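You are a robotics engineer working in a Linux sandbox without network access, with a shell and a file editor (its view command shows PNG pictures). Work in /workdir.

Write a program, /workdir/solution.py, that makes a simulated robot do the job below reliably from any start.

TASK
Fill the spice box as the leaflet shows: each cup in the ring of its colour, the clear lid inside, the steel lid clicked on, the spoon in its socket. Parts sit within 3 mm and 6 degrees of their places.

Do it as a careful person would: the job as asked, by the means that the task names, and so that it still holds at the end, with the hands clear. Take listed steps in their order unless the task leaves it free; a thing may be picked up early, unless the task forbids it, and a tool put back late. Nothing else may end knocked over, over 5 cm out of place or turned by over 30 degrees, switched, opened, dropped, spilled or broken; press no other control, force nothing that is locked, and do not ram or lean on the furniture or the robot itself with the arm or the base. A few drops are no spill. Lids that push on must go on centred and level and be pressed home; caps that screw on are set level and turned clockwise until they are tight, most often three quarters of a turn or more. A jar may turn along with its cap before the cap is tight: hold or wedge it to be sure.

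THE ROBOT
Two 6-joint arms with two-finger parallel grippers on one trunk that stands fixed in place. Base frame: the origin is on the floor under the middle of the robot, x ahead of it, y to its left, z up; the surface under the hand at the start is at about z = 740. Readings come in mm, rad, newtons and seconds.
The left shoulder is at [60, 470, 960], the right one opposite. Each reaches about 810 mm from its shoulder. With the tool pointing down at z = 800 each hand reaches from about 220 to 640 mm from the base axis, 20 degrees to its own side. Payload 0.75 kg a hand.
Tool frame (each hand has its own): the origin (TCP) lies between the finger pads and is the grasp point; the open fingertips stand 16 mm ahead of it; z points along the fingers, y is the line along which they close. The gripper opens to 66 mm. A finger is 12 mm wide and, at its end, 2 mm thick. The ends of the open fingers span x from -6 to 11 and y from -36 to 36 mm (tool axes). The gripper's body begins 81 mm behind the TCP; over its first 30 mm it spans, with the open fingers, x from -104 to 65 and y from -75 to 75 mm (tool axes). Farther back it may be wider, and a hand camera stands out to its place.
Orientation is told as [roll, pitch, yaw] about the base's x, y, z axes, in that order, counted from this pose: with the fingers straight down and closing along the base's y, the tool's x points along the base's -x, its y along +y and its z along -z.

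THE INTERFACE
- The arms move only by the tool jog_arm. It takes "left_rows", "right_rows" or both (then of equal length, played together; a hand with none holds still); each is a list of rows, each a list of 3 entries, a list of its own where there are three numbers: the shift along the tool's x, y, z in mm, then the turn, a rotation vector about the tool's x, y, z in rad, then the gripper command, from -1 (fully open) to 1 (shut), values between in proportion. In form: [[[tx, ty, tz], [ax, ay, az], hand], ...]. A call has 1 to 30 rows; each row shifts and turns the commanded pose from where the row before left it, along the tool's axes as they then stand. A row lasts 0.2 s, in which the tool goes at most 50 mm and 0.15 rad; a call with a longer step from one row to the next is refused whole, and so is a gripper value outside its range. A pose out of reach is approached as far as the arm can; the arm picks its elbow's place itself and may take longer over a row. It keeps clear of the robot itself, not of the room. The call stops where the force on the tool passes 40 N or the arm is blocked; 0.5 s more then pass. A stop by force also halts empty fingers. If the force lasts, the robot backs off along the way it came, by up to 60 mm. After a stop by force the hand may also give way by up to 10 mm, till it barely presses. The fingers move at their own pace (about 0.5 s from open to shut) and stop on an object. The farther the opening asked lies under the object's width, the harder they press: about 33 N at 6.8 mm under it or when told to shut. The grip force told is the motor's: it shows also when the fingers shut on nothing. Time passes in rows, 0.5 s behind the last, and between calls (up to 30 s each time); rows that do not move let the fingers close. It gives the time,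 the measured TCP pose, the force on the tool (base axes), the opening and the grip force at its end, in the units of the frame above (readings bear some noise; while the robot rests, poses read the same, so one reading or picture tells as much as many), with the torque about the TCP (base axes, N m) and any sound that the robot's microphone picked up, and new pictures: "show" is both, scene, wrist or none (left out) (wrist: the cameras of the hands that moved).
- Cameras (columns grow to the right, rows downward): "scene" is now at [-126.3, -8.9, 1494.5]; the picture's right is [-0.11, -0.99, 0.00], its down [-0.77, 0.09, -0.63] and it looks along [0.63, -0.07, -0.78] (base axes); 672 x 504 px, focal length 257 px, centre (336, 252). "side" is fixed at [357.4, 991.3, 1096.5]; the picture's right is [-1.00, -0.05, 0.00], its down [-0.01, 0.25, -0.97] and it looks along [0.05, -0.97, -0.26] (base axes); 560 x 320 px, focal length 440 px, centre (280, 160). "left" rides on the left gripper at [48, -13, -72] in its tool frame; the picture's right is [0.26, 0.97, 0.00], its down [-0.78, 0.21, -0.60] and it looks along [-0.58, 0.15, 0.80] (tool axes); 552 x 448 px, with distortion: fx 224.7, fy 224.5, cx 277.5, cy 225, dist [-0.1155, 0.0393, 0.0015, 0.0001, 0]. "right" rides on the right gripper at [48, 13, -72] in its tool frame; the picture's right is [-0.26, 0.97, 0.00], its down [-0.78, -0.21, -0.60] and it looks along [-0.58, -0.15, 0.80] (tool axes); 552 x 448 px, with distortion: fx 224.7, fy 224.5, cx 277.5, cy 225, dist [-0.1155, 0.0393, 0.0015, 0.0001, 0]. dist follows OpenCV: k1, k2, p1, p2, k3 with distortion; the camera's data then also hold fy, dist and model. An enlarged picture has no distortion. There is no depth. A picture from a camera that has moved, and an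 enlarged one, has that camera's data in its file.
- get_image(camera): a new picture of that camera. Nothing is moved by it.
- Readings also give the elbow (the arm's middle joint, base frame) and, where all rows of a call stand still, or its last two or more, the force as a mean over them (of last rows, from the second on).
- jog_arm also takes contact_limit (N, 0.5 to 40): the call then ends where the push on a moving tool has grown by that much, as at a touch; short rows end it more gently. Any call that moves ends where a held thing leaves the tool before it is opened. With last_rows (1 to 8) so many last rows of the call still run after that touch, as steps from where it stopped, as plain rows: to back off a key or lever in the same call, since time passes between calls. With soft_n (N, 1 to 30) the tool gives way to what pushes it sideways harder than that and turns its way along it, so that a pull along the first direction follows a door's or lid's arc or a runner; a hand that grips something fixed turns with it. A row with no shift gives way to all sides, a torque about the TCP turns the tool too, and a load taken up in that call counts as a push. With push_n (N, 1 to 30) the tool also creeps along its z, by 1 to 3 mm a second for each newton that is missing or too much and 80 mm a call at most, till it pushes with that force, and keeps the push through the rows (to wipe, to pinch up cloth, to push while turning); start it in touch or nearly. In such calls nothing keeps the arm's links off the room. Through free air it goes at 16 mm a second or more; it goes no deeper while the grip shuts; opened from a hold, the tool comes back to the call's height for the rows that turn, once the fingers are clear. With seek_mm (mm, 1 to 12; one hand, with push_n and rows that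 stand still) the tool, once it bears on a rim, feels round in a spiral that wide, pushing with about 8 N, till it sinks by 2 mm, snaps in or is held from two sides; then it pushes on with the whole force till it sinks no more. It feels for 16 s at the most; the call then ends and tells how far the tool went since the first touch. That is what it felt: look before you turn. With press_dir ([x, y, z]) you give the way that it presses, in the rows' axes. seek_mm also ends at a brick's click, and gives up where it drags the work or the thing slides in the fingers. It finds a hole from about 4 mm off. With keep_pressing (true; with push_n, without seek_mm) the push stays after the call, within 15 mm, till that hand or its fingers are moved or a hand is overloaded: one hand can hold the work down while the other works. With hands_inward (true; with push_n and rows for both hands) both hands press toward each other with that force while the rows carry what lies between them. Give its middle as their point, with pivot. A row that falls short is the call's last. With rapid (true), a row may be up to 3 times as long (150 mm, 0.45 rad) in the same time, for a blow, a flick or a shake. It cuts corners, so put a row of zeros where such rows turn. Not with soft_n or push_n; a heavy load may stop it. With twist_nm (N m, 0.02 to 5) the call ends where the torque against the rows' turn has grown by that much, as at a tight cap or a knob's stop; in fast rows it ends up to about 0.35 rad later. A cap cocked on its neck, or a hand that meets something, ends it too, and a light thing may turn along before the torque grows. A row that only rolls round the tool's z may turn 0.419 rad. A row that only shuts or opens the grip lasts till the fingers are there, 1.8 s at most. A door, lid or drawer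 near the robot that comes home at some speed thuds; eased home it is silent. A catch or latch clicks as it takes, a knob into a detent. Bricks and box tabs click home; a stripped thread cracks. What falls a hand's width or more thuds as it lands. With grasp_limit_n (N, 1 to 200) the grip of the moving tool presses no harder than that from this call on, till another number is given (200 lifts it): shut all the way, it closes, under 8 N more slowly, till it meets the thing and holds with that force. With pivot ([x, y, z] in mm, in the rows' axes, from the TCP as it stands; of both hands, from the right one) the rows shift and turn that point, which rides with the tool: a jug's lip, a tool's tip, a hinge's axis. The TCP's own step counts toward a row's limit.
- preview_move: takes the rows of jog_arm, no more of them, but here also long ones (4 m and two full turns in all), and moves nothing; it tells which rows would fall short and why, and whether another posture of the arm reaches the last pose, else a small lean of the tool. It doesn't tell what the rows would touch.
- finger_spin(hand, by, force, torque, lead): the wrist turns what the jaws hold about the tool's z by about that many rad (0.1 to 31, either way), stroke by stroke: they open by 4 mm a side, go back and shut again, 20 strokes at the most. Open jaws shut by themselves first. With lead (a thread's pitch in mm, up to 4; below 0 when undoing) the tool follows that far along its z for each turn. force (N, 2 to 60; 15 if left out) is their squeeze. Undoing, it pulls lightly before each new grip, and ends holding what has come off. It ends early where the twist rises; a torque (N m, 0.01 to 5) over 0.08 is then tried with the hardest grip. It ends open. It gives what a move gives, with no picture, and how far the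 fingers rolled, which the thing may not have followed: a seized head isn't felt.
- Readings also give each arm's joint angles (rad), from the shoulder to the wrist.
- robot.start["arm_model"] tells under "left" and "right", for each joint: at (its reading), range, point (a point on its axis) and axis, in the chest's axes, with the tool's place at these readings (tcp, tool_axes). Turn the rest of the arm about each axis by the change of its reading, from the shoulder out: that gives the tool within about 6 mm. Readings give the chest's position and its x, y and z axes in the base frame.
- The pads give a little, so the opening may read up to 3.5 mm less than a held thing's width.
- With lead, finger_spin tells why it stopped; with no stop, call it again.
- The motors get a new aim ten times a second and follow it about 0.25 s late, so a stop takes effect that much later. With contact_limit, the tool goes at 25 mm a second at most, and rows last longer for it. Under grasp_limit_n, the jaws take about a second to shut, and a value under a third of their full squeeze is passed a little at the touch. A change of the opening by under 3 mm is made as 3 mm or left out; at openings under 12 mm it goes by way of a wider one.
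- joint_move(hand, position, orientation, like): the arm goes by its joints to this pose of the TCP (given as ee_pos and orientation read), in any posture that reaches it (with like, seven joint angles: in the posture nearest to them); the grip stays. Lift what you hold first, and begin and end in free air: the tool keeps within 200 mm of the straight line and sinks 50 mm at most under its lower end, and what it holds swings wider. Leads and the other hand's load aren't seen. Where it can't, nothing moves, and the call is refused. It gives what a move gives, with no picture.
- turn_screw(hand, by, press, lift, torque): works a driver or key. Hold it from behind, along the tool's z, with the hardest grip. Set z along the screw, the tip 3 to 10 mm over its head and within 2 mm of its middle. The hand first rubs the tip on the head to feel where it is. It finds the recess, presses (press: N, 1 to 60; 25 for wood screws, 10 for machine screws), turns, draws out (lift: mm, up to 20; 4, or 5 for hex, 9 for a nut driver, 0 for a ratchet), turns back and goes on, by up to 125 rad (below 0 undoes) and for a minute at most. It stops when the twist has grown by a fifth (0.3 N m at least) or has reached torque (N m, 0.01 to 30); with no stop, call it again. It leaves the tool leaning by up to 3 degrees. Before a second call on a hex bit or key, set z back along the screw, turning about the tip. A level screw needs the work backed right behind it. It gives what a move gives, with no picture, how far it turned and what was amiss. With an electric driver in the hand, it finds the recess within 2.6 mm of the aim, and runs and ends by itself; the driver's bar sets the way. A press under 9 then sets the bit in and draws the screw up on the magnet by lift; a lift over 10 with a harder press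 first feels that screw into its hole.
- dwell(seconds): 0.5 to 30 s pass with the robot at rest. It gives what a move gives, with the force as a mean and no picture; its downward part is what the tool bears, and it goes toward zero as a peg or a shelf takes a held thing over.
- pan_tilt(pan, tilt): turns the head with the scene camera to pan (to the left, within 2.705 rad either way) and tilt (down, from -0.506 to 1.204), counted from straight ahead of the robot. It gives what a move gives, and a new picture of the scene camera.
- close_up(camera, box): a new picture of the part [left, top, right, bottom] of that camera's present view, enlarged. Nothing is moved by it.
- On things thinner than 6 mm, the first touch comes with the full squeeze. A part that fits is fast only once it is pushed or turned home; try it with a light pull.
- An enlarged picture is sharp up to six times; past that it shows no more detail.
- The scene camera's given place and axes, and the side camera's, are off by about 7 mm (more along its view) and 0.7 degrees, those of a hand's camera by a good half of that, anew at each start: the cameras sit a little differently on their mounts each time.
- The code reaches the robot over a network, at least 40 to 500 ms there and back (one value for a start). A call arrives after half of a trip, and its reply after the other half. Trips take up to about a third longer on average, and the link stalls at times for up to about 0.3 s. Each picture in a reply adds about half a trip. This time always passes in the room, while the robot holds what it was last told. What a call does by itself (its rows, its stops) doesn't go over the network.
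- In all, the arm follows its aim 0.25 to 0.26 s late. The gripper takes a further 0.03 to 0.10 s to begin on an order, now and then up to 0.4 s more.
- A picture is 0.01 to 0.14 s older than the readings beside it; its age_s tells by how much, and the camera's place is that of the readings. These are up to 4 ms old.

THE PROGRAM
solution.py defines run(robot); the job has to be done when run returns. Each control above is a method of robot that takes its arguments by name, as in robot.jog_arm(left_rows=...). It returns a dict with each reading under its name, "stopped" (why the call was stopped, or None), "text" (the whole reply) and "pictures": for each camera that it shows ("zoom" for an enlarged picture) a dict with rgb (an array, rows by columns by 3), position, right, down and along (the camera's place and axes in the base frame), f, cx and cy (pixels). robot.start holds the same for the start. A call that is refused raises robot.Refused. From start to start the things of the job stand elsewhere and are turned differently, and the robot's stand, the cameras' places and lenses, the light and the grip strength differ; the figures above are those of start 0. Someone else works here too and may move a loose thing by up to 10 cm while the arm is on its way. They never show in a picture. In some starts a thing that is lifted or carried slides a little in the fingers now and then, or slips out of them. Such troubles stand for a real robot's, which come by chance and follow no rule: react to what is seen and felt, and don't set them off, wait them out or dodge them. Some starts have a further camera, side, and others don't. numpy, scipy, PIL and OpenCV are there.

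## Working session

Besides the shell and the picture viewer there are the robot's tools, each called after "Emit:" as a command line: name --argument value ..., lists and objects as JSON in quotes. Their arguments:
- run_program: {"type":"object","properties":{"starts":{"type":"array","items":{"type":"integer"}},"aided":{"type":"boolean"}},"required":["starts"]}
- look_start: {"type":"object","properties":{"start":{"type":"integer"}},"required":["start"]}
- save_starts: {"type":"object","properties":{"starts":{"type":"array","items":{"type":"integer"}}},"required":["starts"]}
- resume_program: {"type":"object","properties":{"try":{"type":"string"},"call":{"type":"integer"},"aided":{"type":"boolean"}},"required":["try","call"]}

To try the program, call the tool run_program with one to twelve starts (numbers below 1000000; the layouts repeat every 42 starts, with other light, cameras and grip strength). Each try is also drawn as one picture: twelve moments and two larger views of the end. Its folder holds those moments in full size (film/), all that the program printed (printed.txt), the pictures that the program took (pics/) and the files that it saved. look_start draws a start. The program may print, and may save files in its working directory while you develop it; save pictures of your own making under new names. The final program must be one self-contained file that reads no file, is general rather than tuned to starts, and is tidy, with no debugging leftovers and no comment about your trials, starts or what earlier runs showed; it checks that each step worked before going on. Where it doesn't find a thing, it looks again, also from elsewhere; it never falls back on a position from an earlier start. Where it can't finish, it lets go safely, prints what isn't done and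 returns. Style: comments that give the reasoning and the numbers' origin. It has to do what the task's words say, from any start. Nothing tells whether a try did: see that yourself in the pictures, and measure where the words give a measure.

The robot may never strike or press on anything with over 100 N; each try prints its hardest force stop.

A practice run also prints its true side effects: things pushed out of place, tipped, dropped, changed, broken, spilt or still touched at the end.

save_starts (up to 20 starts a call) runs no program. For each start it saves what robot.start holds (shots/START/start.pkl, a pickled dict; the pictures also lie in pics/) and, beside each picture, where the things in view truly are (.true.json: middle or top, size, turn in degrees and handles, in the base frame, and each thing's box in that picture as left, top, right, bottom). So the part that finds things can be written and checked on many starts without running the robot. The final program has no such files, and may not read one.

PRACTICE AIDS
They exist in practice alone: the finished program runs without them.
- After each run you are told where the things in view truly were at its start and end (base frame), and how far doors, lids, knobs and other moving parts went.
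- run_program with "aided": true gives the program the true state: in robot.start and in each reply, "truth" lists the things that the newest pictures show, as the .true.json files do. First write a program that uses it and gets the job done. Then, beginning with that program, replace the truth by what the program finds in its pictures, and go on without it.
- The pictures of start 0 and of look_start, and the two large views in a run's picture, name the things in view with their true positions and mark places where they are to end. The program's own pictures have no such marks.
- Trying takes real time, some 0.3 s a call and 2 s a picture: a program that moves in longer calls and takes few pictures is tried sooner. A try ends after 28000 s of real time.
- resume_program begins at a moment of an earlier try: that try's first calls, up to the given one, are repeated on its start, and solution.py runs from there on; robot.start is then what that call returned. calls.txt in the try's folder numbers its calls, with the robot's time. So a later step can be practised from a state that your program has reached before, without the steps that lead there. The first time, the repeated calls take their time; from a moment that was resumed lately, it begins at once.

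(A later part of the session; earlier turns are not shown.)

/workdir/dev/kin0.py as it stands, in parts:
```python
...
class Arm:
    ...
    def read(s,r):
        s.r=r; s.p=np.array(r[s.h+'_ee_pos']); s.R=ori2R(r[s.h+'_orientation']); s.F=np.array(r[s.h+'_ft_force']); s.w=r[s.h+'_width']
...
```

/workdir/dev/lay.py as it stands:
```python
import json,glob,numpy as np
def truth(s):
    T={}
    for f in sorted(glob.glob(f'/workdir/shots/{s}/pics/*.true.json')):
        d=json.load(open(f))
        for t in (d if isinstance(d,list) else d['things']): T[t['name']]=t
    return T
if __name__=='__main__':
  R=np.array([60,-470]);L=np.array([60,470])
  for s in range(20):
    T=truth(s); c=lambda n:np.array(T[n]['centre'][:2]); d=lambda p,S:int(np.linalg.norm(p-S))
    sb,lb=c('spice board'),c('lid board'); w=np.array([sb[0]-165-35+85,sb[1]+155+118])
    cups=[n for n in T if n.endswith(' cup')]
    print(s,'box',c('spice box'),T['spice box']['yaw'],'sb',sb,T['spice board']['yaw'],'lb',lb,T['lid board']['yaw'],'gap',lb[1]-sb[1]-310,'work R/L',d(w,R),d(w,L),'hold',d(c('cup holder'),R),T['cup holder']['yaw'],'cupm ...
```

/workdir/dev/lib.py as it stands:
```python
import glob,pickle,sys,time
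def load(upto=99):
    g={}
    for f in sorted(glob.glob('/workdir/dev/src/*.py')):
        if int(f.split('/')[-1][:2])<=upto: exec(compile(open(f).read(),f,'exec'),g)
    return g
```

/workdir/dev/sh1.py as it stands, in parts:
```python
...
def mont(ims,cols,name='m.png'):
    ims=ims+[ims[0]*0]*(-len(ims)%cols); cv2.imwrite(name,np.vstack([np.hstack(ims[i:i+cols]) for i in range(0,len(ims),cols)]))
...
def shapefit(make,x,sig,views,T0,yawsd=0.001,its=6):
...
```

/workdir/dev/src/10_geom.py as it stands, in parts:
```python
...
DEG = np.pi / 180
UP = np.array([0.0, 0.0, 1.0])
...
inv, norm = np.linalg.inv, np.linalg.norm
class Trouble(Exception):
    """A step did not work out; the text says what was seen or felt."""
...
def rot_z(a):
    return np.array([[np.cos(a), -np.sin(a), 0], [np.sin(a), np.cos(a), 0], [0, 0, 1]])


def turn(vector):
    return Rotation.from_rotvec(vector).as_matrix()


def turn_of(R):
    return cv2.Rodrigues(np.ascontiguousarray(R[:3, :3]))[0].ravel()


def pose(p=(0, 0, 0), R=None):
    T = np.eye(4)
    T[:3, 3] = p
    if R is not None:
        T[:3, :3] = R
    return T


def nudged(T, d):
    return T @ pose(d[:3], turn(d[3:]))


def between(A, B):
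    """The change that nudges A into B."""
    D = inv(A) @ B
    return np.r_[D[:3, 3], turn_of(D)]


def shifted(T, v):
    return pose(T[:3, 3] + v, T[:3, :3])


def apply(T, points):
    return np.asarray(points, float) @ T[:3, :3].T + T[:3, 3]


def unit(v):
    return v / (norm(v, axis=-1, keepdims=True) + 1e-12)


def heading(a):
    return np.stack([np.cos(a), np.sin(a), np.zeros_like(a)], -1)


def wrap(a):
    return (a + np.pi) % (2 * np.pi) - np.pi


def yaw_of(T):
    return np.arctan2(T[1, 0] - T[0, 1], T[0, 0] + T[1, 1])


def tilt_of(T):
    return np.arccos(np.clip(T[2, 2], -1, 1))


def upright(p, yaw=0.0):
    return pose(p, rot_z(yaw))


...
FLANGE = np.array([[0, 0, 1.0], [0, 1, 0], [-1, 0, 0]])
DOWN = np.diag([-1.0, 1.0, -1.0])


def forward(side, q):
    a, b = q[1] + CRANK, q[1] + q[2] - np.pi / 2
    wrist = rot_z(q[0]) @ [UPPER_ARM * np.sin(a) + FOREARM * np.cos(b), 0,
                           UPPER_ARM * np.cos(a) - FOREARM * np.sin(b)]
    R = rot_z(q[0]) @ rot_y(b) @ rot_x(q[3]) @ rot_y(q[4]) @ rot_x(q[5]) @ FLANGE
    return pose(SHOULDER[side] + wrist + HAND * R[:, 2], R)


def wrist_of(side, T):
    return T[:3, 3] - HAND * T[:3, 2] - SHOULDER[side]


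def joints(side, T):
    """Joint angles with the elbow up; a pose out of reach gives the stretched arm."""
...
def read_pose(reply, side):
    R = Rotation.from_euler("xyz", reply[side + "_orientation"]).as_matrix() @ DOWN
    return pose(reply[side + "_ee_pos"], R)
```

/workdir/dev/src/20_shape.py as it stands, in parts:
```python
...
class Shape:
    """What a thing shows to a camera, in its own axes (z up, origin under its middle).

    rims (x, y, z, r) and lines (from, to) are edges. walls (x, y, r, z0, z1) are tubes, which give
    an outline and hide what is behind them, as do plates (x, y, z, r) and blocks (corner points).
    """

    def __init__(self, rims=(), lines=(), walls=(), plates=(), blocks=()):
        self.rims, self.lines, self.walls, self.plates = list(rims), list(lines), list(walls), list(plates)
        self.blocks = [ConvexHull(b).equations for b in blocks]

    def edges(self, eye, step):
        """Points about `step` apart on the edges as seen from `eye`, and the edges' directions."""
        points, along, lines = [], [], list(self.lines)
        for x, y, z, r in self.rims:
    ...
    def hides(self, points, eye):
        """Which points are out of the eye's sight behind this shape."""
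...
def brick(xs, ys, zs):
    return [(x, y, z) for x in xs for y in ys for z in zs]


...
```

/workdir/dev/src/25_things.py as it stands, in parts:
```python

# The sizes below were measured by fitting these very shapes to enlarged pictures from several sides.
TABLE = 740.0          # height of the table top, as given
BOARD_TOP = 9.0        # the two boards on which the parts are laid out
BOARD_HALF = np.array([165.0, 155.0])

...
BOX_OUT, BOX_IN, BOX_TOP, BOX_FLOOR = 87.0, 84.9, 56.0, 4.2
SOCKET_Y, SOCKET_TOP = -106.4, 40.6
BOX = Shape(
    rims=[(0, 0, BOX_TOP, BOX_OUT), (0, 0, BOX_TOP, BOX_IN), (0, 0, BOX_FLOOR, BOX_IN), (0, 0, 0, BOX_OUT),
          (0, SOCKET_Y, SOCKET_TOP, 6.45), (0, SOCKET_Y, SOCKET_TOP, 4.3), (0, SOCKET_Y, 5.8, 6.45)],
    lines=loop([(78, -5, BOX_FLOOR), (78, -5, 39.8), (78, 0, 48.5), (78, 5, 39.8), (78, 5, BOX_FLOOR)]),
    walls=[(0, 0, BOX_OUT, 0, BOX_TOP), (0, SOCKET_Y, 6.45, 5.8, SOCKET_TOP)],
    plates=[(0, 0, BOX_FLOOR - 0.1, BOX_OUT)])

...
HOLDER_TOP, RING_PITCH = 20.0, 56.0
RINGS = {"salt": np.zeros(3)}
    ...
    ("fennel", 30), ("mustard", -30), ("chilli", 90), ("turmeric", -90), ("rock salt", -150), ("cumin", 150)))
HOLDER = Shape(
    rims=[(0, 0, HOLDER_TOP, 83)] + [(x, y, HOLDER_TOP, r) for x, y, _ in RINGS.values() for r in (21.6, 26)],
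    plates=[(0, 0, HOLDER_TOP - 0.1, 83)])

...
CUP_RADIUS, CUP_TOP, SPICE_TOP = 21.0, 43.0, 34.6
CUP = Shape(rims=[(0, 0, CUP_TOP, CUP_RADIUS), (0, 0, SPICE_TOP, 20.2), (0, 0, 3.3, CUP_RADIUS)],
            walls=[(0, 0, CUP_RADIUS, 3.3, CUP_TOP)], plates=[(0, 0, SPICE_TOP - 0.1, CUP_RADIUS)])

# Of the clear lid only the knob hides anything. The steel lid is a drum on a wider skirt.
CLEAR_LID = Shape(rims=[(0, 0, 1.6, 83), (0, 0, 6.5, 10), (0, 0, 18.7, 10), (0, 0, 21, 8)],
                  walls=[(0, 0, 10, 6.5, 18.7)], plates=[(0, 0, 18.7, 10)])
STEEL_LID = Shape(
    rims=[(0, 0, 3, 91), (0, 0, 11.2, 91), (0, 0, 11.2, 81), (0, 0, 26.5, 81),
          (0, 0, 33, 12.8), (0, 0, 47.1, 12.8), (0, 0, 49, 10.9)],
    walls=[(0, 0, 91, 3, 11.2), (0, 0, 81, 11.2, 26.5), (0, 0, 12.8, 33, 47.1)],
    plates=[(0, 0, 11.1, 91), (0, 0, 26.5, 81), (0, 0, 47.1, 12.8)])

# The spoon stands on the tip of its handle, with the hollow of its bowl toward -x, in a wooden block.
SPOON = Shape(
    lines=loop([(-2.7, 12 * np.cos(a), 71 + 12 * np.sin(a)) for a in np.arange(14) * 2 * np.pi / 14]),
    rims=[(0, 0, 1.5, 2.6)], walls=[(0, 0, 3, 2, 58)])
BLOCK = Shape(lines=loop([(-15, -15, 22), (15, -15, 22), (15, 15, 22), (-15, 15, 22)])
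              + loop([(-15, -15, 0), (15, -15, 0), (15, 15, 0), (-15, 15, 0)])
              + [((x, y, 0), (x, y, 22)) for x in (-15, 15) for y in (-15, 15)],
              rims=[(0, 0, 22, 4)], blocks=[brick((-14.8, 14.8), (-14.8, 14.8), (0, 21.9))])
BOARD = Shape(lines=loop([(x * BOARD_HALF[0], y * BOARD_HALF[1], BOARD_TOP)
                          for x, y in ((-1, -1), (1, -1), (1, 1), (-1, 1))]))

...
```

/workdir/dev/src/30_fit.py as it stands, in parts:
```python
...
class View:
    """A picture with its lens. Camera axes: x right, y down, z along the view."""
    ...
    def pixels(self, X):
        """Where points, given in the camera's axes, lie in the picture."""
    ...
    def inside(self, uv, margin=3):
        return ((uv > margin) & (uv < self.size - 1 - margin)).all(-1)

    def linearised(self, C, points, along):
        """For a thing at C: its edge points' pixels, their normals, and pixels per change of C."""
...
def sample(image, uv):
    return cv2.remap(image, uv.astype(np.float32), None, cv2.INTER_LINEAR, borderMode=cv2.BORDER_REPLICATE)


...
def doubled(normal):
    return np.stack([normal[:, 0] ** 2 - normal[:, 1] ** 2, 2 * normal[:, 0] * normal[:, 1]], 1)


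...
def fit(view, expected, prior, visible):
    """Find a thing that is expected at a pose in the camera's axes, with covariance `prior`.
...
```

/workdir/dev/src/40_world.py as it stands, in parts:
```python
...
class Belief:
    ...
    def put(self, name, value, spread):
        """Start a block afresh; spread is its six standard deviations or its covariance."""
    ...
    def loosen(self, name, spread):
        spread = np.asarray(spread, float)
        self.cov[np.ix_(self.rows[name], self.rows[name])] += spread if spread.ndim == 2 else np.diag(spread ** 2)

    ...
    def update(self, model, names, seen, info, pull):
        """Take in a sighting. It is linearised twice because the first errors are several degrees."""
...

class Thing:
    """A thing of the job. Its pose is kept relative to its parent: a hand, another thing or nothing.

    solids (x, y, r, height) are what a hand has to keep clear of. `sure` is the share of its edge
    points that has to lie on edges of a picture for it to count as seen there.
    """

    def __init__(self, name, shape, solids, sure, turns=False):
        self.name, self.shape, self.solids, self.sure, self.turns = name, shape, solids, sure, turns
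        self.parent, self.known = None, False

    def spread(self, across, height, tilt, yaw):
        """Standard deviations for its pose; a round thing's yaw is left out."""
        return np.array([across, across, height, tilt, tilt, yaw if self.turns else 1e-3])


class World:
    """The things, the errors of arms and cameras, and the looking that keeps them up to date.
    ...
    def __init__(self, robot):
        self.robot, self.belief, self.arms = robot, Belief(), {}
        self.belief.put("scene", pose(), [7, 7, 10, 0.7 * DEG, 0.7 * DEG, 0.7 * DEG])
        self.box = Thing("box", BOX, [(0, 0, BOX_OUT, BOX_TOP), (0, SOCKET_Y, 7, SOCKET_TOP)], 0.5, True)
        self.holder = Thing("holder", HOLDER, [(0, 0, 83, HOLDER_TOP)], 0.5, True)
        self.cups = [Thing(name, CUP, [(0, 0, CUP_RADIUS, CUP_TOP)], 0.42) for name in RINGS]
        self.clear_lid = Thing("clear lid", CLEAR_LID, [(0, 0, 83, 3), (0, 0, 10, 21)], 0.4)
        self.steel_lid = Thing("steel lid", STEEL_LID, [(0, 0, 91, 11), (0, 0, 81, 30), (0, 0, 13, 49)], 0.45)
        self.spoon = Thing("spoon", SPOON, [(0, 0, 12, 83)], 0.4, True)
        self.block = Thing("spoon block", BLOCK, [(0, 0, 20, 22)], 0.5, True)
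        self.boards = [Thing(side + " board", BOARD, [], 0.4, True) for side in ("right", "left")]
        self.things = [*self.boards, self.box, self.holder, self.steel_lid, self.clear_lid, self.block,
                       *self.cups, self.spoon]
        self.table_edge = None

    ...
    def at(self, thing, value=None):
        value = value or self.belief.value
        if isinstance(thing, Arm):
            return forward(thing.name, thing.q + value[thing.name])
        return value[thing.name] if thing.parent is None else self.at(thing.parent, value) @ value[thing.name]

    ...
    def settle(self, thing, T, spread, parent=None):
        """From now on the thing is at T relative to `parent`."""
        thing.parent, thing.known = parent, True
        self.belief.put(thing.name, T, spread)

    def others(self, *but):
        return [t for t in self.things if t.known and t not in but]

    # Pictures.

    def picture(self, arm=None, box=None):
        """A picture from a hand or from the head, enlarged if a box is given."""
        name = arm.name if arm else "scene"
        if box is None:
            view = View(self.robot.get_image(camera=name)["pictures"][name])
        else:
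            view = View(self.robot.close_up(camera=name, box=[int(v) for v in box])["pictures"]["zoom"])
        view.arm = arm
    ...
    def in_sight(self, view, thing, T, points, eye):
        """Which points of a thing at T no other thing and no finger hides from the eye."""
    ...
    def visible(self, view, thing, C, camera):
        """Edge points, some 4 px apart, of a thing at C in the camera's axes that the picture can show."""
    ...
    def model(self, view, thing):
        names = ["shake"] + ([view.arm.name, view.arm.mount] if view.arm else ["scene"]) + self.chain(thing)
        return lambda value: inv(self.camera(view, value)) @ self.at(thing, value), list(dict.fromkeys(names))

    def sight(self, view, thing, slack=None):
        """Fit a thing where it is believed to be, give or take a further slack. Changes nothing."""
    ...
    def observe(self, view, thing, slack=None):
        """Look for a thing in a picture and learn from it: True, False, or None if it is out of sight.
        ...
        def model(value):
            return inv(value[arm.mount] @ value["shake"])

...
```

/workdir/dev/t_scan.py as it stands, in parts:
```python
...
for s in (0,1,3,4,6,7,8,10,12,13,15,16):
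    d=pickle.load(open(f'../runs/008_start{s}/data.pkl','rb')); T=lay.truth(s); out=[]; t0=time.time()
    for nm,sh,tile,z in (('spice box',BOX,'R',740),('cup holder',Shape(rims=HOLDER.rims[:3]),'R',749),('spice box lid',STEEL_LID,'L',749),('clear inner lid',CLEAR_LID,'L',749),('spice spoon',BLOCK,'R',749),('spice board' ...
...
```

```bash
cd /workdir/dev; cat > t_tint.py <<'E'
from lib import *
globals().update(load(40))
import lay
col={}
for s in (0,3,4,6,8,12,13,16):
    d=pickle.load(open(f'../runs/008_start{s}/data.pkl','rb')); T=lay.truth(s)
    def get(nm,sh,tile,z,probes,off=0):
        v=View(d[tile]); yaw=(T[nm]['yaw']+90)*DEG; p=np.r_[T[nm]['centre'][:2],z]+off*heading(np.float64(yaw+np.pi/2))
        def vis(C):
            e=inv(C)[:3,3]; P,A=sh.edges(e,4); k=~sh.hides(P,e); return P[k],A[k]
        C=fit(v,inv(v.told)@upright(p,yaw),np.diag(np.r_[10,10,5,.06,.06,.03]**2),vis)[0]
        ref=np.median(v.rgb[v.rgb.sum(2)>np.percentile(v.rgb.sum(2),55)],0); L=np.log((cv2.GaussianBlur(v.rgb,(0,0),0.8)+.01)/ref)
        for k,P in probes.items(): col.setdefault(k,[]).append(np.median(sample(L,v.pixels(apply(C,P))[None])[0],0))
    a=np.arange(8.)*np.pi/4
    get('cup holder',HOLDER,'R',748,{'ring '+n:c+[0,0,20]+23.8*heading(a) for n,c in RINGS.items()})
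    get('spice box',BOX,'R',740,{'key':[(78,0,z) for z in(12,22,32)],'floor':[(40,y,4) for y in(-20,0,20)]},13)
    get('spice spoon',BLOCK,'R',749,{'block':[(x,y,22) for x in(-10,10) for y in(-10,10)],'blockside':[(-15,y,11) for y in(-8,0,8)]})
    get('spice box lid',STEEL_LID,'L',749,{'bknob':5*heading(a)+[0,0,49],'dome':45*heading(a)+[0,0,30]})
    get('lid board',BOARD,'L',740,{'board':[(-150,y,9) for y in(50,90,130)]})
    get('spice board',BOARD,'R',740,{'boardR':[(x,y,9) for x in(-140,0,140) for y in(-130,0,130)]})
    get('clear inner lid',CLEAR_LID,'L',749,{'wknob':4*heading(a)+[0,0,21]})
for n,c in col.items(): print(n,np.round(np.median(c,0),2),np.round(np.std(c,0),2))
E
python3 t_tint.py
```

```text
ring salt [0.17 0.2  0.27] [0.03 0.03 0.03]
ring fennel [-0.36 -0.19 -0.53] [0.02 0.03 0.03]
ring mustard [-1.08 -1.07 -0.98] [0.03 0.02 0.04]
ring chilli [-0.22 -0.84 -0.81] [0.02 0.05 0.05]
ring turmeric [ 0.05 -0.13 -0.66] [0.03 0.03 0.04]
ring rock salt [ 0.07 -0.12 -0.01] [0.03 0.03 0.03]
ring cumin [-0.59 -0.75 -0.81] [0.03 0.03 0.06]
key [-1.89 -1.56 -0.94] [0.04 0.05 0.06]
floor [-0.11 -0.07  0.02] [0.02 0.02 0.02]
block [-0.49 -0.75 -0.9 ] [0.02 0.02 0.03]
blockside [-1.72 -2.01 -2.14] [0.12 0.1  0.06]
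bknob [-1.28 -1.29 -1.25] [0.02 0.02 0.03]
dome [-0.32 -0.28 -0.19] [0.03 0.03 0.03]
board [-0.95 -0.7  -0.47] [0.03 0.02 0.02]
boardR [-0.89 -0.67 -0.46] [0.06 0.05 0.05]
wknob [0.24 0.26 0.31] [0.01 0.01 0.01]
```

```bash
cd /workdir/dev/src
python3 - <<'E'
s=open('20_shape.py').read()
s=s.replace('''plates (x, y, z, r) and blocks (corner points).
    """''','''plates (x, y, z, r) and blocks (corner points).
    tints (points, colour) are patches of known colour.
    """''')
s=s.replace("plates=(), blocks=()):","plates=(), blocks=(), tints=()):")
s=s.replace("""for b in blocks]
""","""for b in blocks]
        self.spots = np.array([p for points, _ in tints for p in points], float)
        self.colours = np.array([colour for points, colour in tints for _ in points])
""")
s+='''
def around(centre, r, n=6):
    return np.asarray(centre, float) + r * heading(np.arange(n) * 2 * np.pi / n)

'''
open('20_shape.py','w').write(s)
s=open('25_things.py').read()
s=s.replace("from several sides.\n","from several sides.\n# A colour is the logarithm of red, green and blue over those of the table top in the same picture\n# of the head camera, which takes out brightness and colour cast.\n")
s=s.replace("plates=[(0, 0, BOX_FLOOR - 0.1, BOX_OUT)])","plates=[(0, 0, BOX_FLOOR - 0.1, BOX_OUT)],\n    tints=[([(78, 0, z) for z in (28, 33, 38)], (-1.89, -1.56, -0.94))])")
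s=s.replace('''HOLDER = Shape(''','''RING_COLOURS = {"salt": (0.17, 0.20, 0.27), "fennel": (-0.36, -0.19, -0.53), "mustard": (-1.08, -1.07, -0.98),
                "chilli": (-0.22, -0.84, -0.81), "turmeric": (0.05, -0.13, -0.66),
                "rock salt": (0.07, -0.12, -0.01), "cumin": (-0.59, -0.75, -0.81)}
HOLDER = Shape(''')
s=s.replace("plates=[(0, 0, HOLDER_TOP - 0.1, 83)])","plates=[(0, 0, HOLDER_TOP - 0.1, 83)],\n    tints=[(around(RINGS[name] + HOLDER_TOP * UP, 23.8), colour) for name, colour in RING_COLOURS.items()])")
a=s.index("CUP = Shape"); b=s.index("# Of the clear lid")
s=s[:a]+'''SPICE_COLOURS = {"salt": (0.03, 0.06, 0.12), "fennel": (-0.55, -0.36, -0.84), "mustard": (-1.03, -1.08, -1.01),
                 "chilli": (-0.07, -0.99, -1.06), "turmeric": (0.02, -0.25, -1.34),
                 "rock salt": (-0.01, -0.28, -0.18), "cumin": (-0.63, -0.85, -1.0)}


def cup_shape(colour):
    return Shape(rims=[(0, 0, CUP_TOP, CUP_RADIUS), (0, 0, SPICE_TOP, 20.2), (0, 0, 3.3, CUP_RADIUS)],
                 walls=[(0, 0, CUP_RADIUS, 3.3, CUP_TOP)],
                 plates=[(0, 0, SPICE_TOP - 0.1, CUP_RADIUS), (0, 0, 3.3, CUP_RADIUS - 0.5)],
                 tints=[(around(SPICE_TOP * UP, r), colour) for r in (6, 13)])


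'''+s[b:]
s=s.replace("plates=[(0, 0, 18.7, 10)])","plates=[(0, 0, 18.7, 10)],\n                  tints=[(around(21 * UP, 4), (0.24, 0.26, 0.31))])")
s=s.replace("(0, 0, 47.1, 12.8)])\n\n# The spoon","(0, 0, 47.1, 12.8)],\n    tints=[(around(49 * UP, 6), (-1.28, -1.29, -1.25))])\n\n# The spoon")
s=s.replace("(0, 21.9))])","(0, 21.9))],\n              tints=[(brick((-10, 10), (-10, 10), (22,)), (-0.49, -0.75, -0.9))])")
s=s.replace("(1, 1), (-1, 1))]))","(1, 1), (-1, 1))]),\n              tints=[(brick((-152, -50, 50, 152), (-142, -50, 50, 142), (BOARD_TOP,)), (-0.92, -0.68, -0.46))])")
open('25_things.py','w').write(s)
s=open('40_world.py').read()
a=s.index("class Thing:"); b=s.index("    def spread(")
s=s[:a]+'''class Thing:
    """A thing of the job. Its pose is kept relative to its parent: a hand, another thing or nothing.

    solids (x, y, r, height) are what a hand has to keep clear of. `sure` is the share of its edge
    points that has to lie on edges of a picture for it to count as seen there. It stands level on a
    board if its middle is `base` or more inside the board's edge.
    """

    def __init__(self, name, shape, solids, sure, base, turns=False):
        self.name, self.shape, self.solids, self.sure, self.base = name, shape, solids, sure, base
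        self.turns, self.parent, self.known = turns, None, False

'''+s[b:]
a=s.index('        self.box = Thing'); b=s.index("        self.things =")
s=s[:a]+'''        self.box = Thing("box", BOX, [(0, 0, BOX_OUT, BOX_TOP), (0, SOCKET_Y, 7, SOCKET_TOP)], 0.5, 25, True)
        self.holder = Thing("holder", HOLDER, [(0, 0, 83, HOLDER_TOP)], 0.5, 80, True)
        self.cups = [Thing(name, cup_shape(SPICE_COLOURS[name]), [(0, 0, CUP_RADIUS, CUP_TOP)], 0.42, 12)
                     for name in RINGS]
        self.clear_lid = Thing("clear lid", CLEAR_LID, [(0, 0, 83, 3), (0, 0, 10, 21)], 0.4, 25)
        self.steel_lid = Thing("steel lid", STEEL_LID, [(0, 0, 91, 11), (0, 0, 81, 29), (0, 0, 13, 49)], 0.45, 25)
        self.spoon = Thing("spoon", SPOON, [(0, 0, 12, 83)], 0.4, 0, True)
        self.block = Thing("spoon block", BLOCK, [(0, 0, 20, 22)], 0.5, 0, True)
        self.boards = [Thing(side + " board", BOARD, [], 0.35, 0, True) for side in ("right", "left")]
'''+s[b:]
s=s.replace('''    # Pictures.
''','''    def inside_boards(self, points):
        """How far points lie inside the edge of a board, seen from above; negative beside the boards."""
        depths = [(BOARD_HALF - np.abs(apply(inv(self.at(b)), points)[..., :2])).min(-1)
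                  for b in self.boards if b.known]
        return np.max(depths, 0)

    def rest(self, thing, p):
        """The height at which a thing would stand at p, and whether it would be level there."""
        if thing in self.boards:
            return TABLE, True
        if thing is not self.box and self.box.known and norm((p - self.at(self.box)[:3, 3])[:2]) < BOX_OUT:
            return TABLE + 12, False
        depth = self.inside_boards(p)
        if depth > thing.base:
            return TABLE + BOARD_TOP, True
        if depth < -thing.solids[0][2] - 3:
            return TABLE, True
        return TABLE + BOARD_TOP * (0.9 if depth > 20 else 0.5), False

    # Pictures.
''')
open('40_world.py','w').write(s)
E
cat > 50_survey.py <<'E'

# ------------------------------------------------------------ the overview from the head camera

class Survey:
    """Three enlarged pictures of the table from the head, taken with both hands out of the way.

    Known things are checked where they should be; what is not there is searched for all over.
    """

    # Strips of the table (from y, to y) and how far ahead it is searched: all that an arm can reach.
    STRIPS, AHEAD = ((-650, -170), (-170, 170), (170, 650)), (170, 830)

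    def __init__(self, world, head):
        self.world, self.views = world, []
        for low, high in self.STRIPS:
            # Enlarged three times, a picture covers a whole board and a cup is 35 px wide.
            middle = head.pixels(apply(inv(head.told), [450, 0.75 * (low + high) / 2, TABLE + 20]))
            view = world.picture(box=np.r_[middle - head.size / 6, middle + head.size / 6])
            bright = view.rgb.sum(2)
            table = np.median(view.rgb[bright > np.percentile(bright, 55)], 0)
            view.colour = np.log((cv2.GaussianBlur(view.rgb, (0, 0), 0.8) + 0.01) / table)
            view.soft_field = cv2.GaussianBlur(view.field, (0, 0), 1.3)
            self.views.append(view)

    def view_of(self, p):
        return self.views[int(p[1] > self.STRIPS[0][1]) + int(p[1] > self.STRIPS[1][1])]

    def update(self):
        world = self.world
        for thing in world.others():
            if thing is not world.spoon and not self.confirm(thing):
                thing.known = False
        for thing in world.things:
            if not thing.known and thing is not world.spoon:
                self.hunt(thing)
        if world.table_edge is None and world.box.known:
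            world.table_edge = self.table_edge(world.at(world.box)[1, 3])

    def confirm(self, thing):
        """Whether a thing is still about where it was; what is covered is taken to be."""
        world = self.world
        view = self.view_of(world.at(thing)[:3, 3])
        if thing in world.cups and self.tint(view, thing, world.at(thing)) < 0.25:
            return False
        return world.observe(view, thing, thing.spread(4, 1, 0.01, 0.05)) is not False

    def tint(self, view, thing, T, shifts=np.zeros((1, 1, 3)), among_others=True):
        """How well the picture shows a thing's colours (0 to 1) with the thing at T plus each shift."""
        shape, camera = thing.shape, self.world.camera(view)
        shown = ~shape.hides(shape.spots, apply(inv(T), camera[:3, 3]))
        if among_others:
            shown &= self.world.in_sight(view, thing, T, shape.spots, camera[:3, 3])
        if shown.sum() < min(3, len(shown)):
            return np.full(len(shifts), 0.4)
        uv = view.pixels(apply(inv(camera), apply(T, shape.spots[shown]) + shifts))
        error = sample(view.colour, uv) - shape.colours[shown]
        # Shade changes the brightness by much more than the hue.
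        shade = error.mean(2, keepdims=True)
        return np.exp(-0.5 * ((shade[..., 0] / 0.3) ** 2 + ((error - shade) ** 2).sum(2) / 0.13 ** 2)).mean(1)

    def scan(self, thing, T, half=48, step=3, colours=True):
        """The best match of edges and colours within a square round T: its score and pose."""
        view = self.view_of(T[:3, 3])
        back = inv(self.world.camera(view))
        eye = inv(back @ T)[:3, 3]
        points, along = thing.shape.edges(eye, 5)
        keep = np.flatnonzero(~thing.shape.hides(points, eye))
        keep = keep[::1 + len(keep) // 130]
        normal = view.linearised(back @ T, points[keep], along[keep])[1]
        grid = np.arange(-half, half + 0.1, step)
        shifts = np.stack(np.meshgrid(grid, grid, [0]), -1).reshape(-1, 1, 3)
        uv = view.pixels(apply(back @ T, points[keep]) + shifts @ back[:3, :3].T)
        score = ((sample(view.soft_field, uv) * doubled(normal)).sum(2) * view.inside(uv)).mean(1)
        if colours:
            score *= 0.15 + self.tint(view, thing, T, shifts, among_others=False)
        score *= ~self.taken(thing, apply(T, 0.5 * thing.solids[0][3] * UP if thing.solids else 0 * UP) + shifts[:, 0])
        return score.max(), shifted(T, shifts[score.argmax(), 0])

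    def taken(self, thing, points):
        """Where a thing's middle cannot be, because another loose thing is there."""
        world, taken = self.world, np.zeros(len(points), bool)
        for other in world.others(thing, world.spoon, *world.boards) if thing.solids else ():
            nested = world.box in (thing, other) or other.parent is not None
            if not nested or thing in world.cups and other in world.cups:
                reach = 0.7 * (thing.solids[0][2] + other.solids[0][2])
                taken |= norm(points[:, :2] - world.at(other)[:2, 3], axis=1) < reach
        return taken

    def sweep(self, thing, turns, z, ys=(-600, 601), count=3, **how):
        """The best few matches over the whole table, for each of some orientations at a height."""
        found = [self.scan(thing, pose((x, y, z), R), **how) for R in turns
                 for x in np.arange(self.AHEAD[0] + 48, self.AHEAD[1], 96) for y in np.arange(*ys, 96)]
        best = []
        for score, T in sorted(found, key=lambda f: -f[0]):
            if len(best) < count and all(norm(T[:2, 3] - other[:2, 3]) > 25 for _, other in best):
                best.append((score, T))
        return best

    def candidates(self, thing):
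        """Likely poses of an upright thing. One that can be turned is placed first and turned second."""
        world, z = self.world, TABLE + 5
        if thing in world.boards:
            ys = (-480, -100) if thing is world.boards[0] else (192, 500)
            rough = self.sweep(thing, [rot_z(a * DEG) for a in range(-15, 16, 3)], TABLE, ys, 1, step=4)
        elif thing is world.holder:
            rough = self.sweep(thing, [rot_z(a * DEG) for a in range(0, 60, 15)], z + 3, count=2, colours=False)
        else:
            rough = self.sweep(thing, [np.eye(3)], z, colours=thing is not world.box)
        if thing in (world.box, world.holder, world.block):
            yaws = np.arange(-42, 46, 6) if thing is world.block else np.arange(0, 360, 3)
            rough = [max((self.scan(thing, upright(T[:3, 3], a * DEG), 6, 2) for a in yaws), key=lambda f: f[0])
                     for _, T in rough]
        return [T for score, T in sorted(rough, key=lambda f: -f[0]) if score > 0.12]

    def hunt(self, thing):
        world = self.world
        for T in self.candidates(thing):
            view = self.view_of(T[:3, 3])
            ray = T[:3, 3] + 20 * UP - world.camera(view)[:3, 3]
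            z, level = world.rest(thing, T[:3, 3])
            T = shifted(T, ray * (z - T[2, 3]) / ray[2])
            tilt = 0.002 if level else 0.2 if thing in world.cups else 0.07
            if self.adopt(view, thing, T, 0.5 if level else 5, tilt):
                return

    def adopt(self, view, thing, T, height, tilt):
        """Take a thing to be at about T if its shape fits the picture there."""
        world, camera = self.world, self.world.camera(view)
        # Until the head camera is calibrated, the table may seem some 10 mm too near or too far.
        doubt = np.sqrt(world.belief.cov.diagonal()[world.belief.rows["scene"]])
        prior = np.diag(thing.spread(4, height + doubt[2], tilt + doubt[3], 0.05) ** 2)
        seen = fit(view, inv(camera) @ T, prior, lambda C: world.visible(view, thing, C, camera))
        if seen is None or seen[3] < thing.sure:
            return False
        world.settle(thing, T, thing.spread(30, height, tilt, 0.3))
        world.belief.update(*world.model(view, thing), *seen[:3])
        return True

    def table_edge(self, y):
        """The x of the table's front edge, where the bright top gives way to the dark below it."""
        view, xs = self.view_of([0, y]), np.arange(130.0, 480)
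        grid = np.stack(np.meshgrid(xs, y + np.arange(-100, 101, 10), [TABLE]), -1)[:, :, 0]
        uv = view.pixels(apply(inv(self.world.camera(view)), grid))
        lit = np.median(sample(view.colour, uv).mean(2) > -0.45, 0)
        return xs[np.argmax(np.convolve(lit, np.ones(15), "valid") == 15)]

E
cat > 60_arm.py <<'E'

# -------------------------------------------------------------------------------------- arms

class Arm:
    """One arm, steered by where its hand truly is.

    A joint comes to rest off its command by its sag, plus or minus its friction according to the way
    it last moved. Both are added to the command beforehand, and learnt anew from each free move.
    """

    def __init__(self, world, side):
        self.world, self.robot, self.name, self.mount = world, world.robot, side, side + " camera"
        self.parent, self.held, self.grip, self.calibrated = None, None, -1.0, False
        self.take(self.robot.start)
        self.aim = self.read
        self.told_mount = inv(self.read) @ View(self.robot.start["pictures"][side]).told
        world.belief.put(self.mount, self.told_mount, [3, 3, 4, 0.4 * DEG, 0.4 * DEG, 0.4 * DEG])
        self.forget_offsets()
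        # Sag and friction a joint as measured with an empty hand, and how much they are to be trusted.
        self.lag = 1e-3 * np.array([[0, -18, -7, 0, -3, 0], [4.5, 13, 9, 2, 2, 6]]).T
        self.lag_cov = 1e-6 * np.array([np.diag([a * a, b * b])
                                        for a, b in zip((3, 10, 7, 3, 5, 3), (2, 4, 4, 2, 2, 3))])

    def forget_offsets(self):
        self.world.belief.put(self.name, np.zeros(6), np.full(6, 1.6 * DEG))
        self.calibrated = False

    def take(self, reply):
        self.reply, self.read = reply, read_pose(reply, self.name)
        self.q, self.opening = joints(self.name, self.read), reply[self.name + "_width"]

    @property
    def here(self):
        return self.world.at(self)

    def reading_for(self, T):
        """The joint readings at which the hand truly is at T."""
        return joints(self.name, T) - self.world.belief.value[self.name]

    def jump(self, T):
        """Go by the joints to a pose as it is read; for free air only."""
        turned = Rotation.from_matrix(T[:3, :3] @ DOWN).as_euler("xyz")
        self.take(self.robot.joint_move(hand=self.name, position=T[:3, 3].tolist(), orientation=turned.tolist()))
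        self.aim = T

    def send(self, poses, **how):
        """Command a run of poses. Returns why the robot stopped on the way, or None."""
        rows = []
        for T in poses:
            d = between(self.aim, T)
            # A row may take 50 mm and 0.15 rad.
            n = int(max(norm(d[:3]) / 48, norm(d[3:]) / 0.145)) + 1
            for step in [nudged(self.aim, d * (k + 1) / n) for k in range(n)]:
                row, self.aim = between(self.aim, step), step
                rows.append([row[:3].tolist(), row[3:].tolist(), self.grip])
        for k in range(0, len(rows), 30):
            self.take(self.robot.jog_arm(**{self.name + "_rows": rows[k:k + 30]}, **how))
            if self.reply["stopped"]:
                self.aim = self.read      # after a stop the robot goes on from where the hand is
                return self.reply["stopped"]
        return None

    def set_opening(self, width, **how):
        self.grip = float(np.clip(1 - width / 33, -1, 1))
        return self.send([self.aim], **how)

    def path(self, start, goal, step):
        """Poses on the straight way. The hand turns about the vertical, so what it holds stays level."""
        D = goal[:3, :3] @ start[:3, :3].T
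        q0, q1 = joints(self.name, start), joints(self.name, goal)
        # Of the two ways round, take the one on which the last joint does not run into its stop.
        twist = q1[0] - q0[0] - (q1[5] - q0[5])
        twist += wrap(yaw_of(D) - twist)
        rest = turn_of(start[:3, :3].T @ rot_z(-twist) @ goal[:3, :3])
        shift = goal[:3, 3] - start[:3, 3]
        n = int(max(norm(shift) / step, (abs(twist) + norm(rest)) / 0.11)) + 1
        poses = []
        for s in np.arange(1, n + 1) / n:
            T = pose(start[:3, 3] + s * shift, rot_z(s * twist) @ start[:3, :3] @ turn(s * rest))
            w = wrist_of(self.name, T)
            over = norm(w[:2]) - np.sqrt(max(STRETCH ** 2 - w[2] ** 2, 0))
            poses.append(shifted(T, -max(over, 0) * unit(w * [1, 1, 0])))
        return poses

    def go(self, *goals, step=28, free=True, **how):
        """Move through some poses. `free` says that nothing is touched. Returns a stop's reason."""
        start = last = self.here
        poses, q, sense, travel = [], self.q, np.zeros(6), 0.0
        for goal in goals:
            for T in self.path(last, goal, step):
                change, q = self.reading_for(T) - q, self.reading_for(T)
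                sense = np.clip(sense + change / 0.0006, -1, 1)
                travel += norm(change)
                poses.append(forward(self.name, q + self.lag[:, 0] + sense * self.lag[:, 1]))
            last = goal
        stopped = self.send(poses + poses[-1:], **how)
        # The offsets drift a little with posture and load.
        self.world.belief.loosen(self.name, np.full(6, DRIFT * np.sqrt(norm(between(start, last) / [300, 300, 300, 2, 2, 2]))))
        if free and not stopped:
            self.learn(joints(self.name, self.aim) - self.q, sense, travel)
        return stopped

    def learn(self, lag, sense, travel):
        for j, wander in enumerate((1, 4, 4, 1.5, 2, 1.5)):
            self.lag_cov[j] += np.diag([1, 0.3]) * (wander * 1e-3) ** 2 * (2 * travel + 0.02)
            if abs(sense[j]) > 0.99:      # a joint that stood still tells nothing
                H = np.array([1, sense[j]])
                gain = self.lag_cov[j] @ H / (H @ self.lag_cov[j] @ H + 0.0008 ** 2)
                self.lag[j] += gain * (lag[j] - H @ self.lag[j])
                self.lag_cov[j] -= np.outer(gain, H @ self.lag_cov[j])

    def move(self, *goals, **how):
        """A move through free air, on which a stop means trouble."""
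        stopped = self.go(*goals, **how)
        if stopped:
            raise Trouble(f"the {self.name} arm was stopped: {stopped}")

    def miss(self, goal, point=(0, 0, 0)):
        """How far a point that rides with the hand is from where it would be with the hand at `goal`."""
        return apply(self.here, point) - apply(goal, point)

    def arrive(self, goal, across=1.2, height=1.5, point=(0, 0, 0), tries=5, step=15):
        """Move, and correct until the point is within the tolerances; the joints stick and slip."""
        for _ in range(tries):
            miss = self.miss(goal, point)
            if norm(miss[:2]) < across and abs(miss[2]) < height and norm(between(self.here, goal)[3:]) < 0.025:
                break
            self.move(goal, step=step)

E
python3 - <<'E'
s=open('10_geom.py').read()
s=s.replace("DOWN = np.diag([-1.0, 1.0, -1.0])\n","DOWN = np.diag([-1.0, 1.0, -1.0])\nSTRETCH = 594.0      # farthest use of the 606 mm from shoulder to wrist; the elbow needs some bend\nDRIFT = 0.0015       # change of a joint's offset over a move of 300 mm\n")
open('10_geom.py','w').write(s)
E
cat > ../t_surv.py <<'E'
from lib import *
globals().update(load(60))
import lay
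NM={'box':'spice box','holder':'cup holder','steel lid':'spice box lid','clear lid':'clear inner lid','spoon block':'spice spoon','right board':'spice board','left board':'lid board','mustard':'mustard seed cup','chilli':'chilli powder cup'}
class Fake:
    def __init__(s,d): s.d=d; s.k=0
    def close_up(s,camera,box): s.k+=1; return {'pictures':{'zoom':s.d['RRL'[(s.k-1)%3]]}}
for s in map(int,sys.argv[1:]):
    d=pickle.load(open(f'../runs/008_start{s}/data.pkl','rb')); T=lay.truth(s); t0=time.time()
    w=World(Fake(d)); sv=Survey(w,View(d['full'])); sv.update(); t1=time.time(); out=[]
    sv.update()
    for t in w.things[:-1]:
        tr=T[NM.get(t.name,t.name+' cup')]
        if not t.known: out.append(t.name+' MISSING'); continue
        X=w.at(t); p=apply(X,(0,-13,28) if t is w.box else (0,0,21.5) if t in w.cups else (0,0,0)); e=p-tr['centre']; sh=w.sight(sv.view_of(p),t)[3]
        out.append(f"{t.name[:4]} {e[0]:.0f},{e[1]:.0f} s{sh*100:.0f}"+(f" y{wrap(yaw_of(X)-(tr['yaw']+90)*DEG)/DEG:.0f}" if t.turns else '')+(f" t{tilt_of(X)/DEG:.0f}/{tr['tilt']}" if tilt_of(X)>.03 or tr['tilt']>1 else ''))
    print(s,'|'.join(out),w.table_edge,f'{t1-t0:.0f}s')
E
cd ..; python3 t_surv.py 0 1 3 4 6 7 13 15 16
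```

```text
0 righ 5,-0 s90 y-1|left 7,-2 s92 y-0|box 9,-1 s69 y-0|hold 7,-4 s84 y-1|stee 7,-2 s71|clea 9,0 s77|spoo 9,-3 s65 y-2|salt 8,-3 s66|fenn 8,-3 s57|must 8,-2 s56|chil 8,-2 s60|turm 7,-4 s64|rock 7,-1 s62|cumi 8,-2 s62 247.0 24s
1 righ -7,-5 s94 y-1|left 8,-5 s93 y-1|box 2,-7 s71 y-1|hold -9,-9 s82 y-1 t7/7|stee 7,-7 s73|clea 421,-180 s55|spoo -1,-5 s64 y-2|salt -4,-6 s67|fenn -5,-6 s62|must -5,-7 s64|chil -1,-10 s72|turm -7,-6 s59|rock -2,-5 s62|cumi -8,-4 s54 t12/23 242.0 23s
3 righ -6,0 s89 y-0|left -5,1 s92 y0|box -4,-1 s70 y0|hold -6,-1 s87 y1|stee -6,-0 s73|clea 388,-234 s47|spoo -3,-3 s65 y-1|salt -3,-3 s64|fenn -3,-3 s57|must -4,-2 s64|chil -3,-2 s70|turm -3,-4 s64|rock -3,-2 s65|cumi 6,-9 s79 t2/0 240.0 23s
4 righ 0,7 s90 y1|left -4,8 s92 y0|box 1,7 s68 y1|hold 1,8 s83 y1 t5/5|stee -6,8 s71|clea -2,7 s78|spoo 2,5 s76 y-2|salt 3,4 s63|fenn 4,4 s61|must 1,7 s62|chil 8,7 s72 t4/0|turm 4,3 s62|rock 1,6 s64|cumi 1,5 s68 289.0 24s
6 righ -12,14 s87 y1|left -17,14 s93 y1|box -11,13 s71 y1|hold -8,14 s88 y1|stee -18,15 s73|clea -14,14 s81|spoo -7,9 s64 y-1|salt -6,11 s61|fenn -6,10 s65 t2/0|must -8,12 s63|chilli MISSING|turm 1,2 s75 t2/0|rock -7,9 s71|cumi -9,10 s71 225.0 25s
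7 righ -4,6 s93 y-0|left -3,7 s93 y-0|box -2,6 s70 y0|hold -6,5 s85 y0 t5/5|stee -3,6 s73|clea -2,7 s80|spoo -2,5 s72 y-2|salt -2,5 s67|fenn -2,4 s57|must -1,5 s70 t2/0|chil -1,5 s72|turm 7,-2 s77 t2/0|rock -4,6 s70|cumi -3,4 s66 t7/20 237.0 23s
13 righ 1,3 s91 y0|left 3,1 s92 y-0|box 5,2 s66 y-0|hold 4,-0 s80 y0|stee 4,2 s70|clea 395,-279 s47|spoo 4,-1 s62 y-1|salt 4,0 s57|fenn 3,0 s54|must 2,1 s54|chil 4,1 s62|turm 4,-1 s58|rock 4,-0 s77|cumi 3,2 s58 245.0 23s
15 righ -5,-6 s91 y-0|left -4,-8 s90 y-0|box 1,-6 s68 y1|hold -2,-6 s78 y-0 t5/5|stee -1,-6 s72|clea 1,-5 s77|spoo 1,-8 s65 y-1|salt 1,-7 s62|fenn 0,-8 s61 t2/0|must 1,-6 s54|chil 0,-7 s61|turmeric MISSING|rock 0,-7 s60|cumi 0,-7 s67 236.0 23s
16 righ 2,3 s91 y0|left 2,4 s93 y-0|box 4,3 s71 y0|hold 4,3 s87 y0 t5/5|stee 2,4 s71|clea 4,4 s81|spoo 5,1 s70 y-0|salt 5,1 s70|fenn 5,0 s62|must 5,1 s59|chil 6,2 s65|turm 14,-7 s80|rock 5,2 s60|cumi 4,2 s66 337.0 24s
```

```bash
cd /workdir/dev; rm -f m.png; cat > sh4.py <<'E'
from sh1 import *
def cup(ri,rs,zs,z0,zr):
    return Shape(rims=[(0,0,43,ri),(0,0,zs,rs),(0,0,z0,21),(0,0,zr,21)],walls=[(0,0,21,z0,43)],plates=[(0,0,zs-.01,21)])
F=upright((394,-304,749))
ims=[]
for k,w,T in((17,62,F),(18,62,F)):
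    v=View(B[k]['pic']); 
I=shapefit(cup,dict(ri=20.2,rs=20.2,zs=34.6,z0=3.3,zr=42.5),{},[(B[k]['pic'],('r',62)) for k in(16,17,18)],F)
a=B[20]['pic']['rgb'][70:330,150:390]; b=B[17]['pic']['rgb'][50:270,180:383]; c=D['scene','spoon']['rgb'][60:190,400:520]
mont([cv2.resize((255*(x[:,:,::-1]/255.)**.6).astype(np.uint8),(480,520),interpolation=cv2.INTER_CUBIC) for x in(a,b,c)],3)
E
python3 sh4.py
```

```text
{'ri': 20.19, 'rs': 19.44, 'zs': 33.91, 'z0': 4.22, 'zr': 41.7} [np.float64(0.65), np.float64(0.77), np.float64(0.75)]
```

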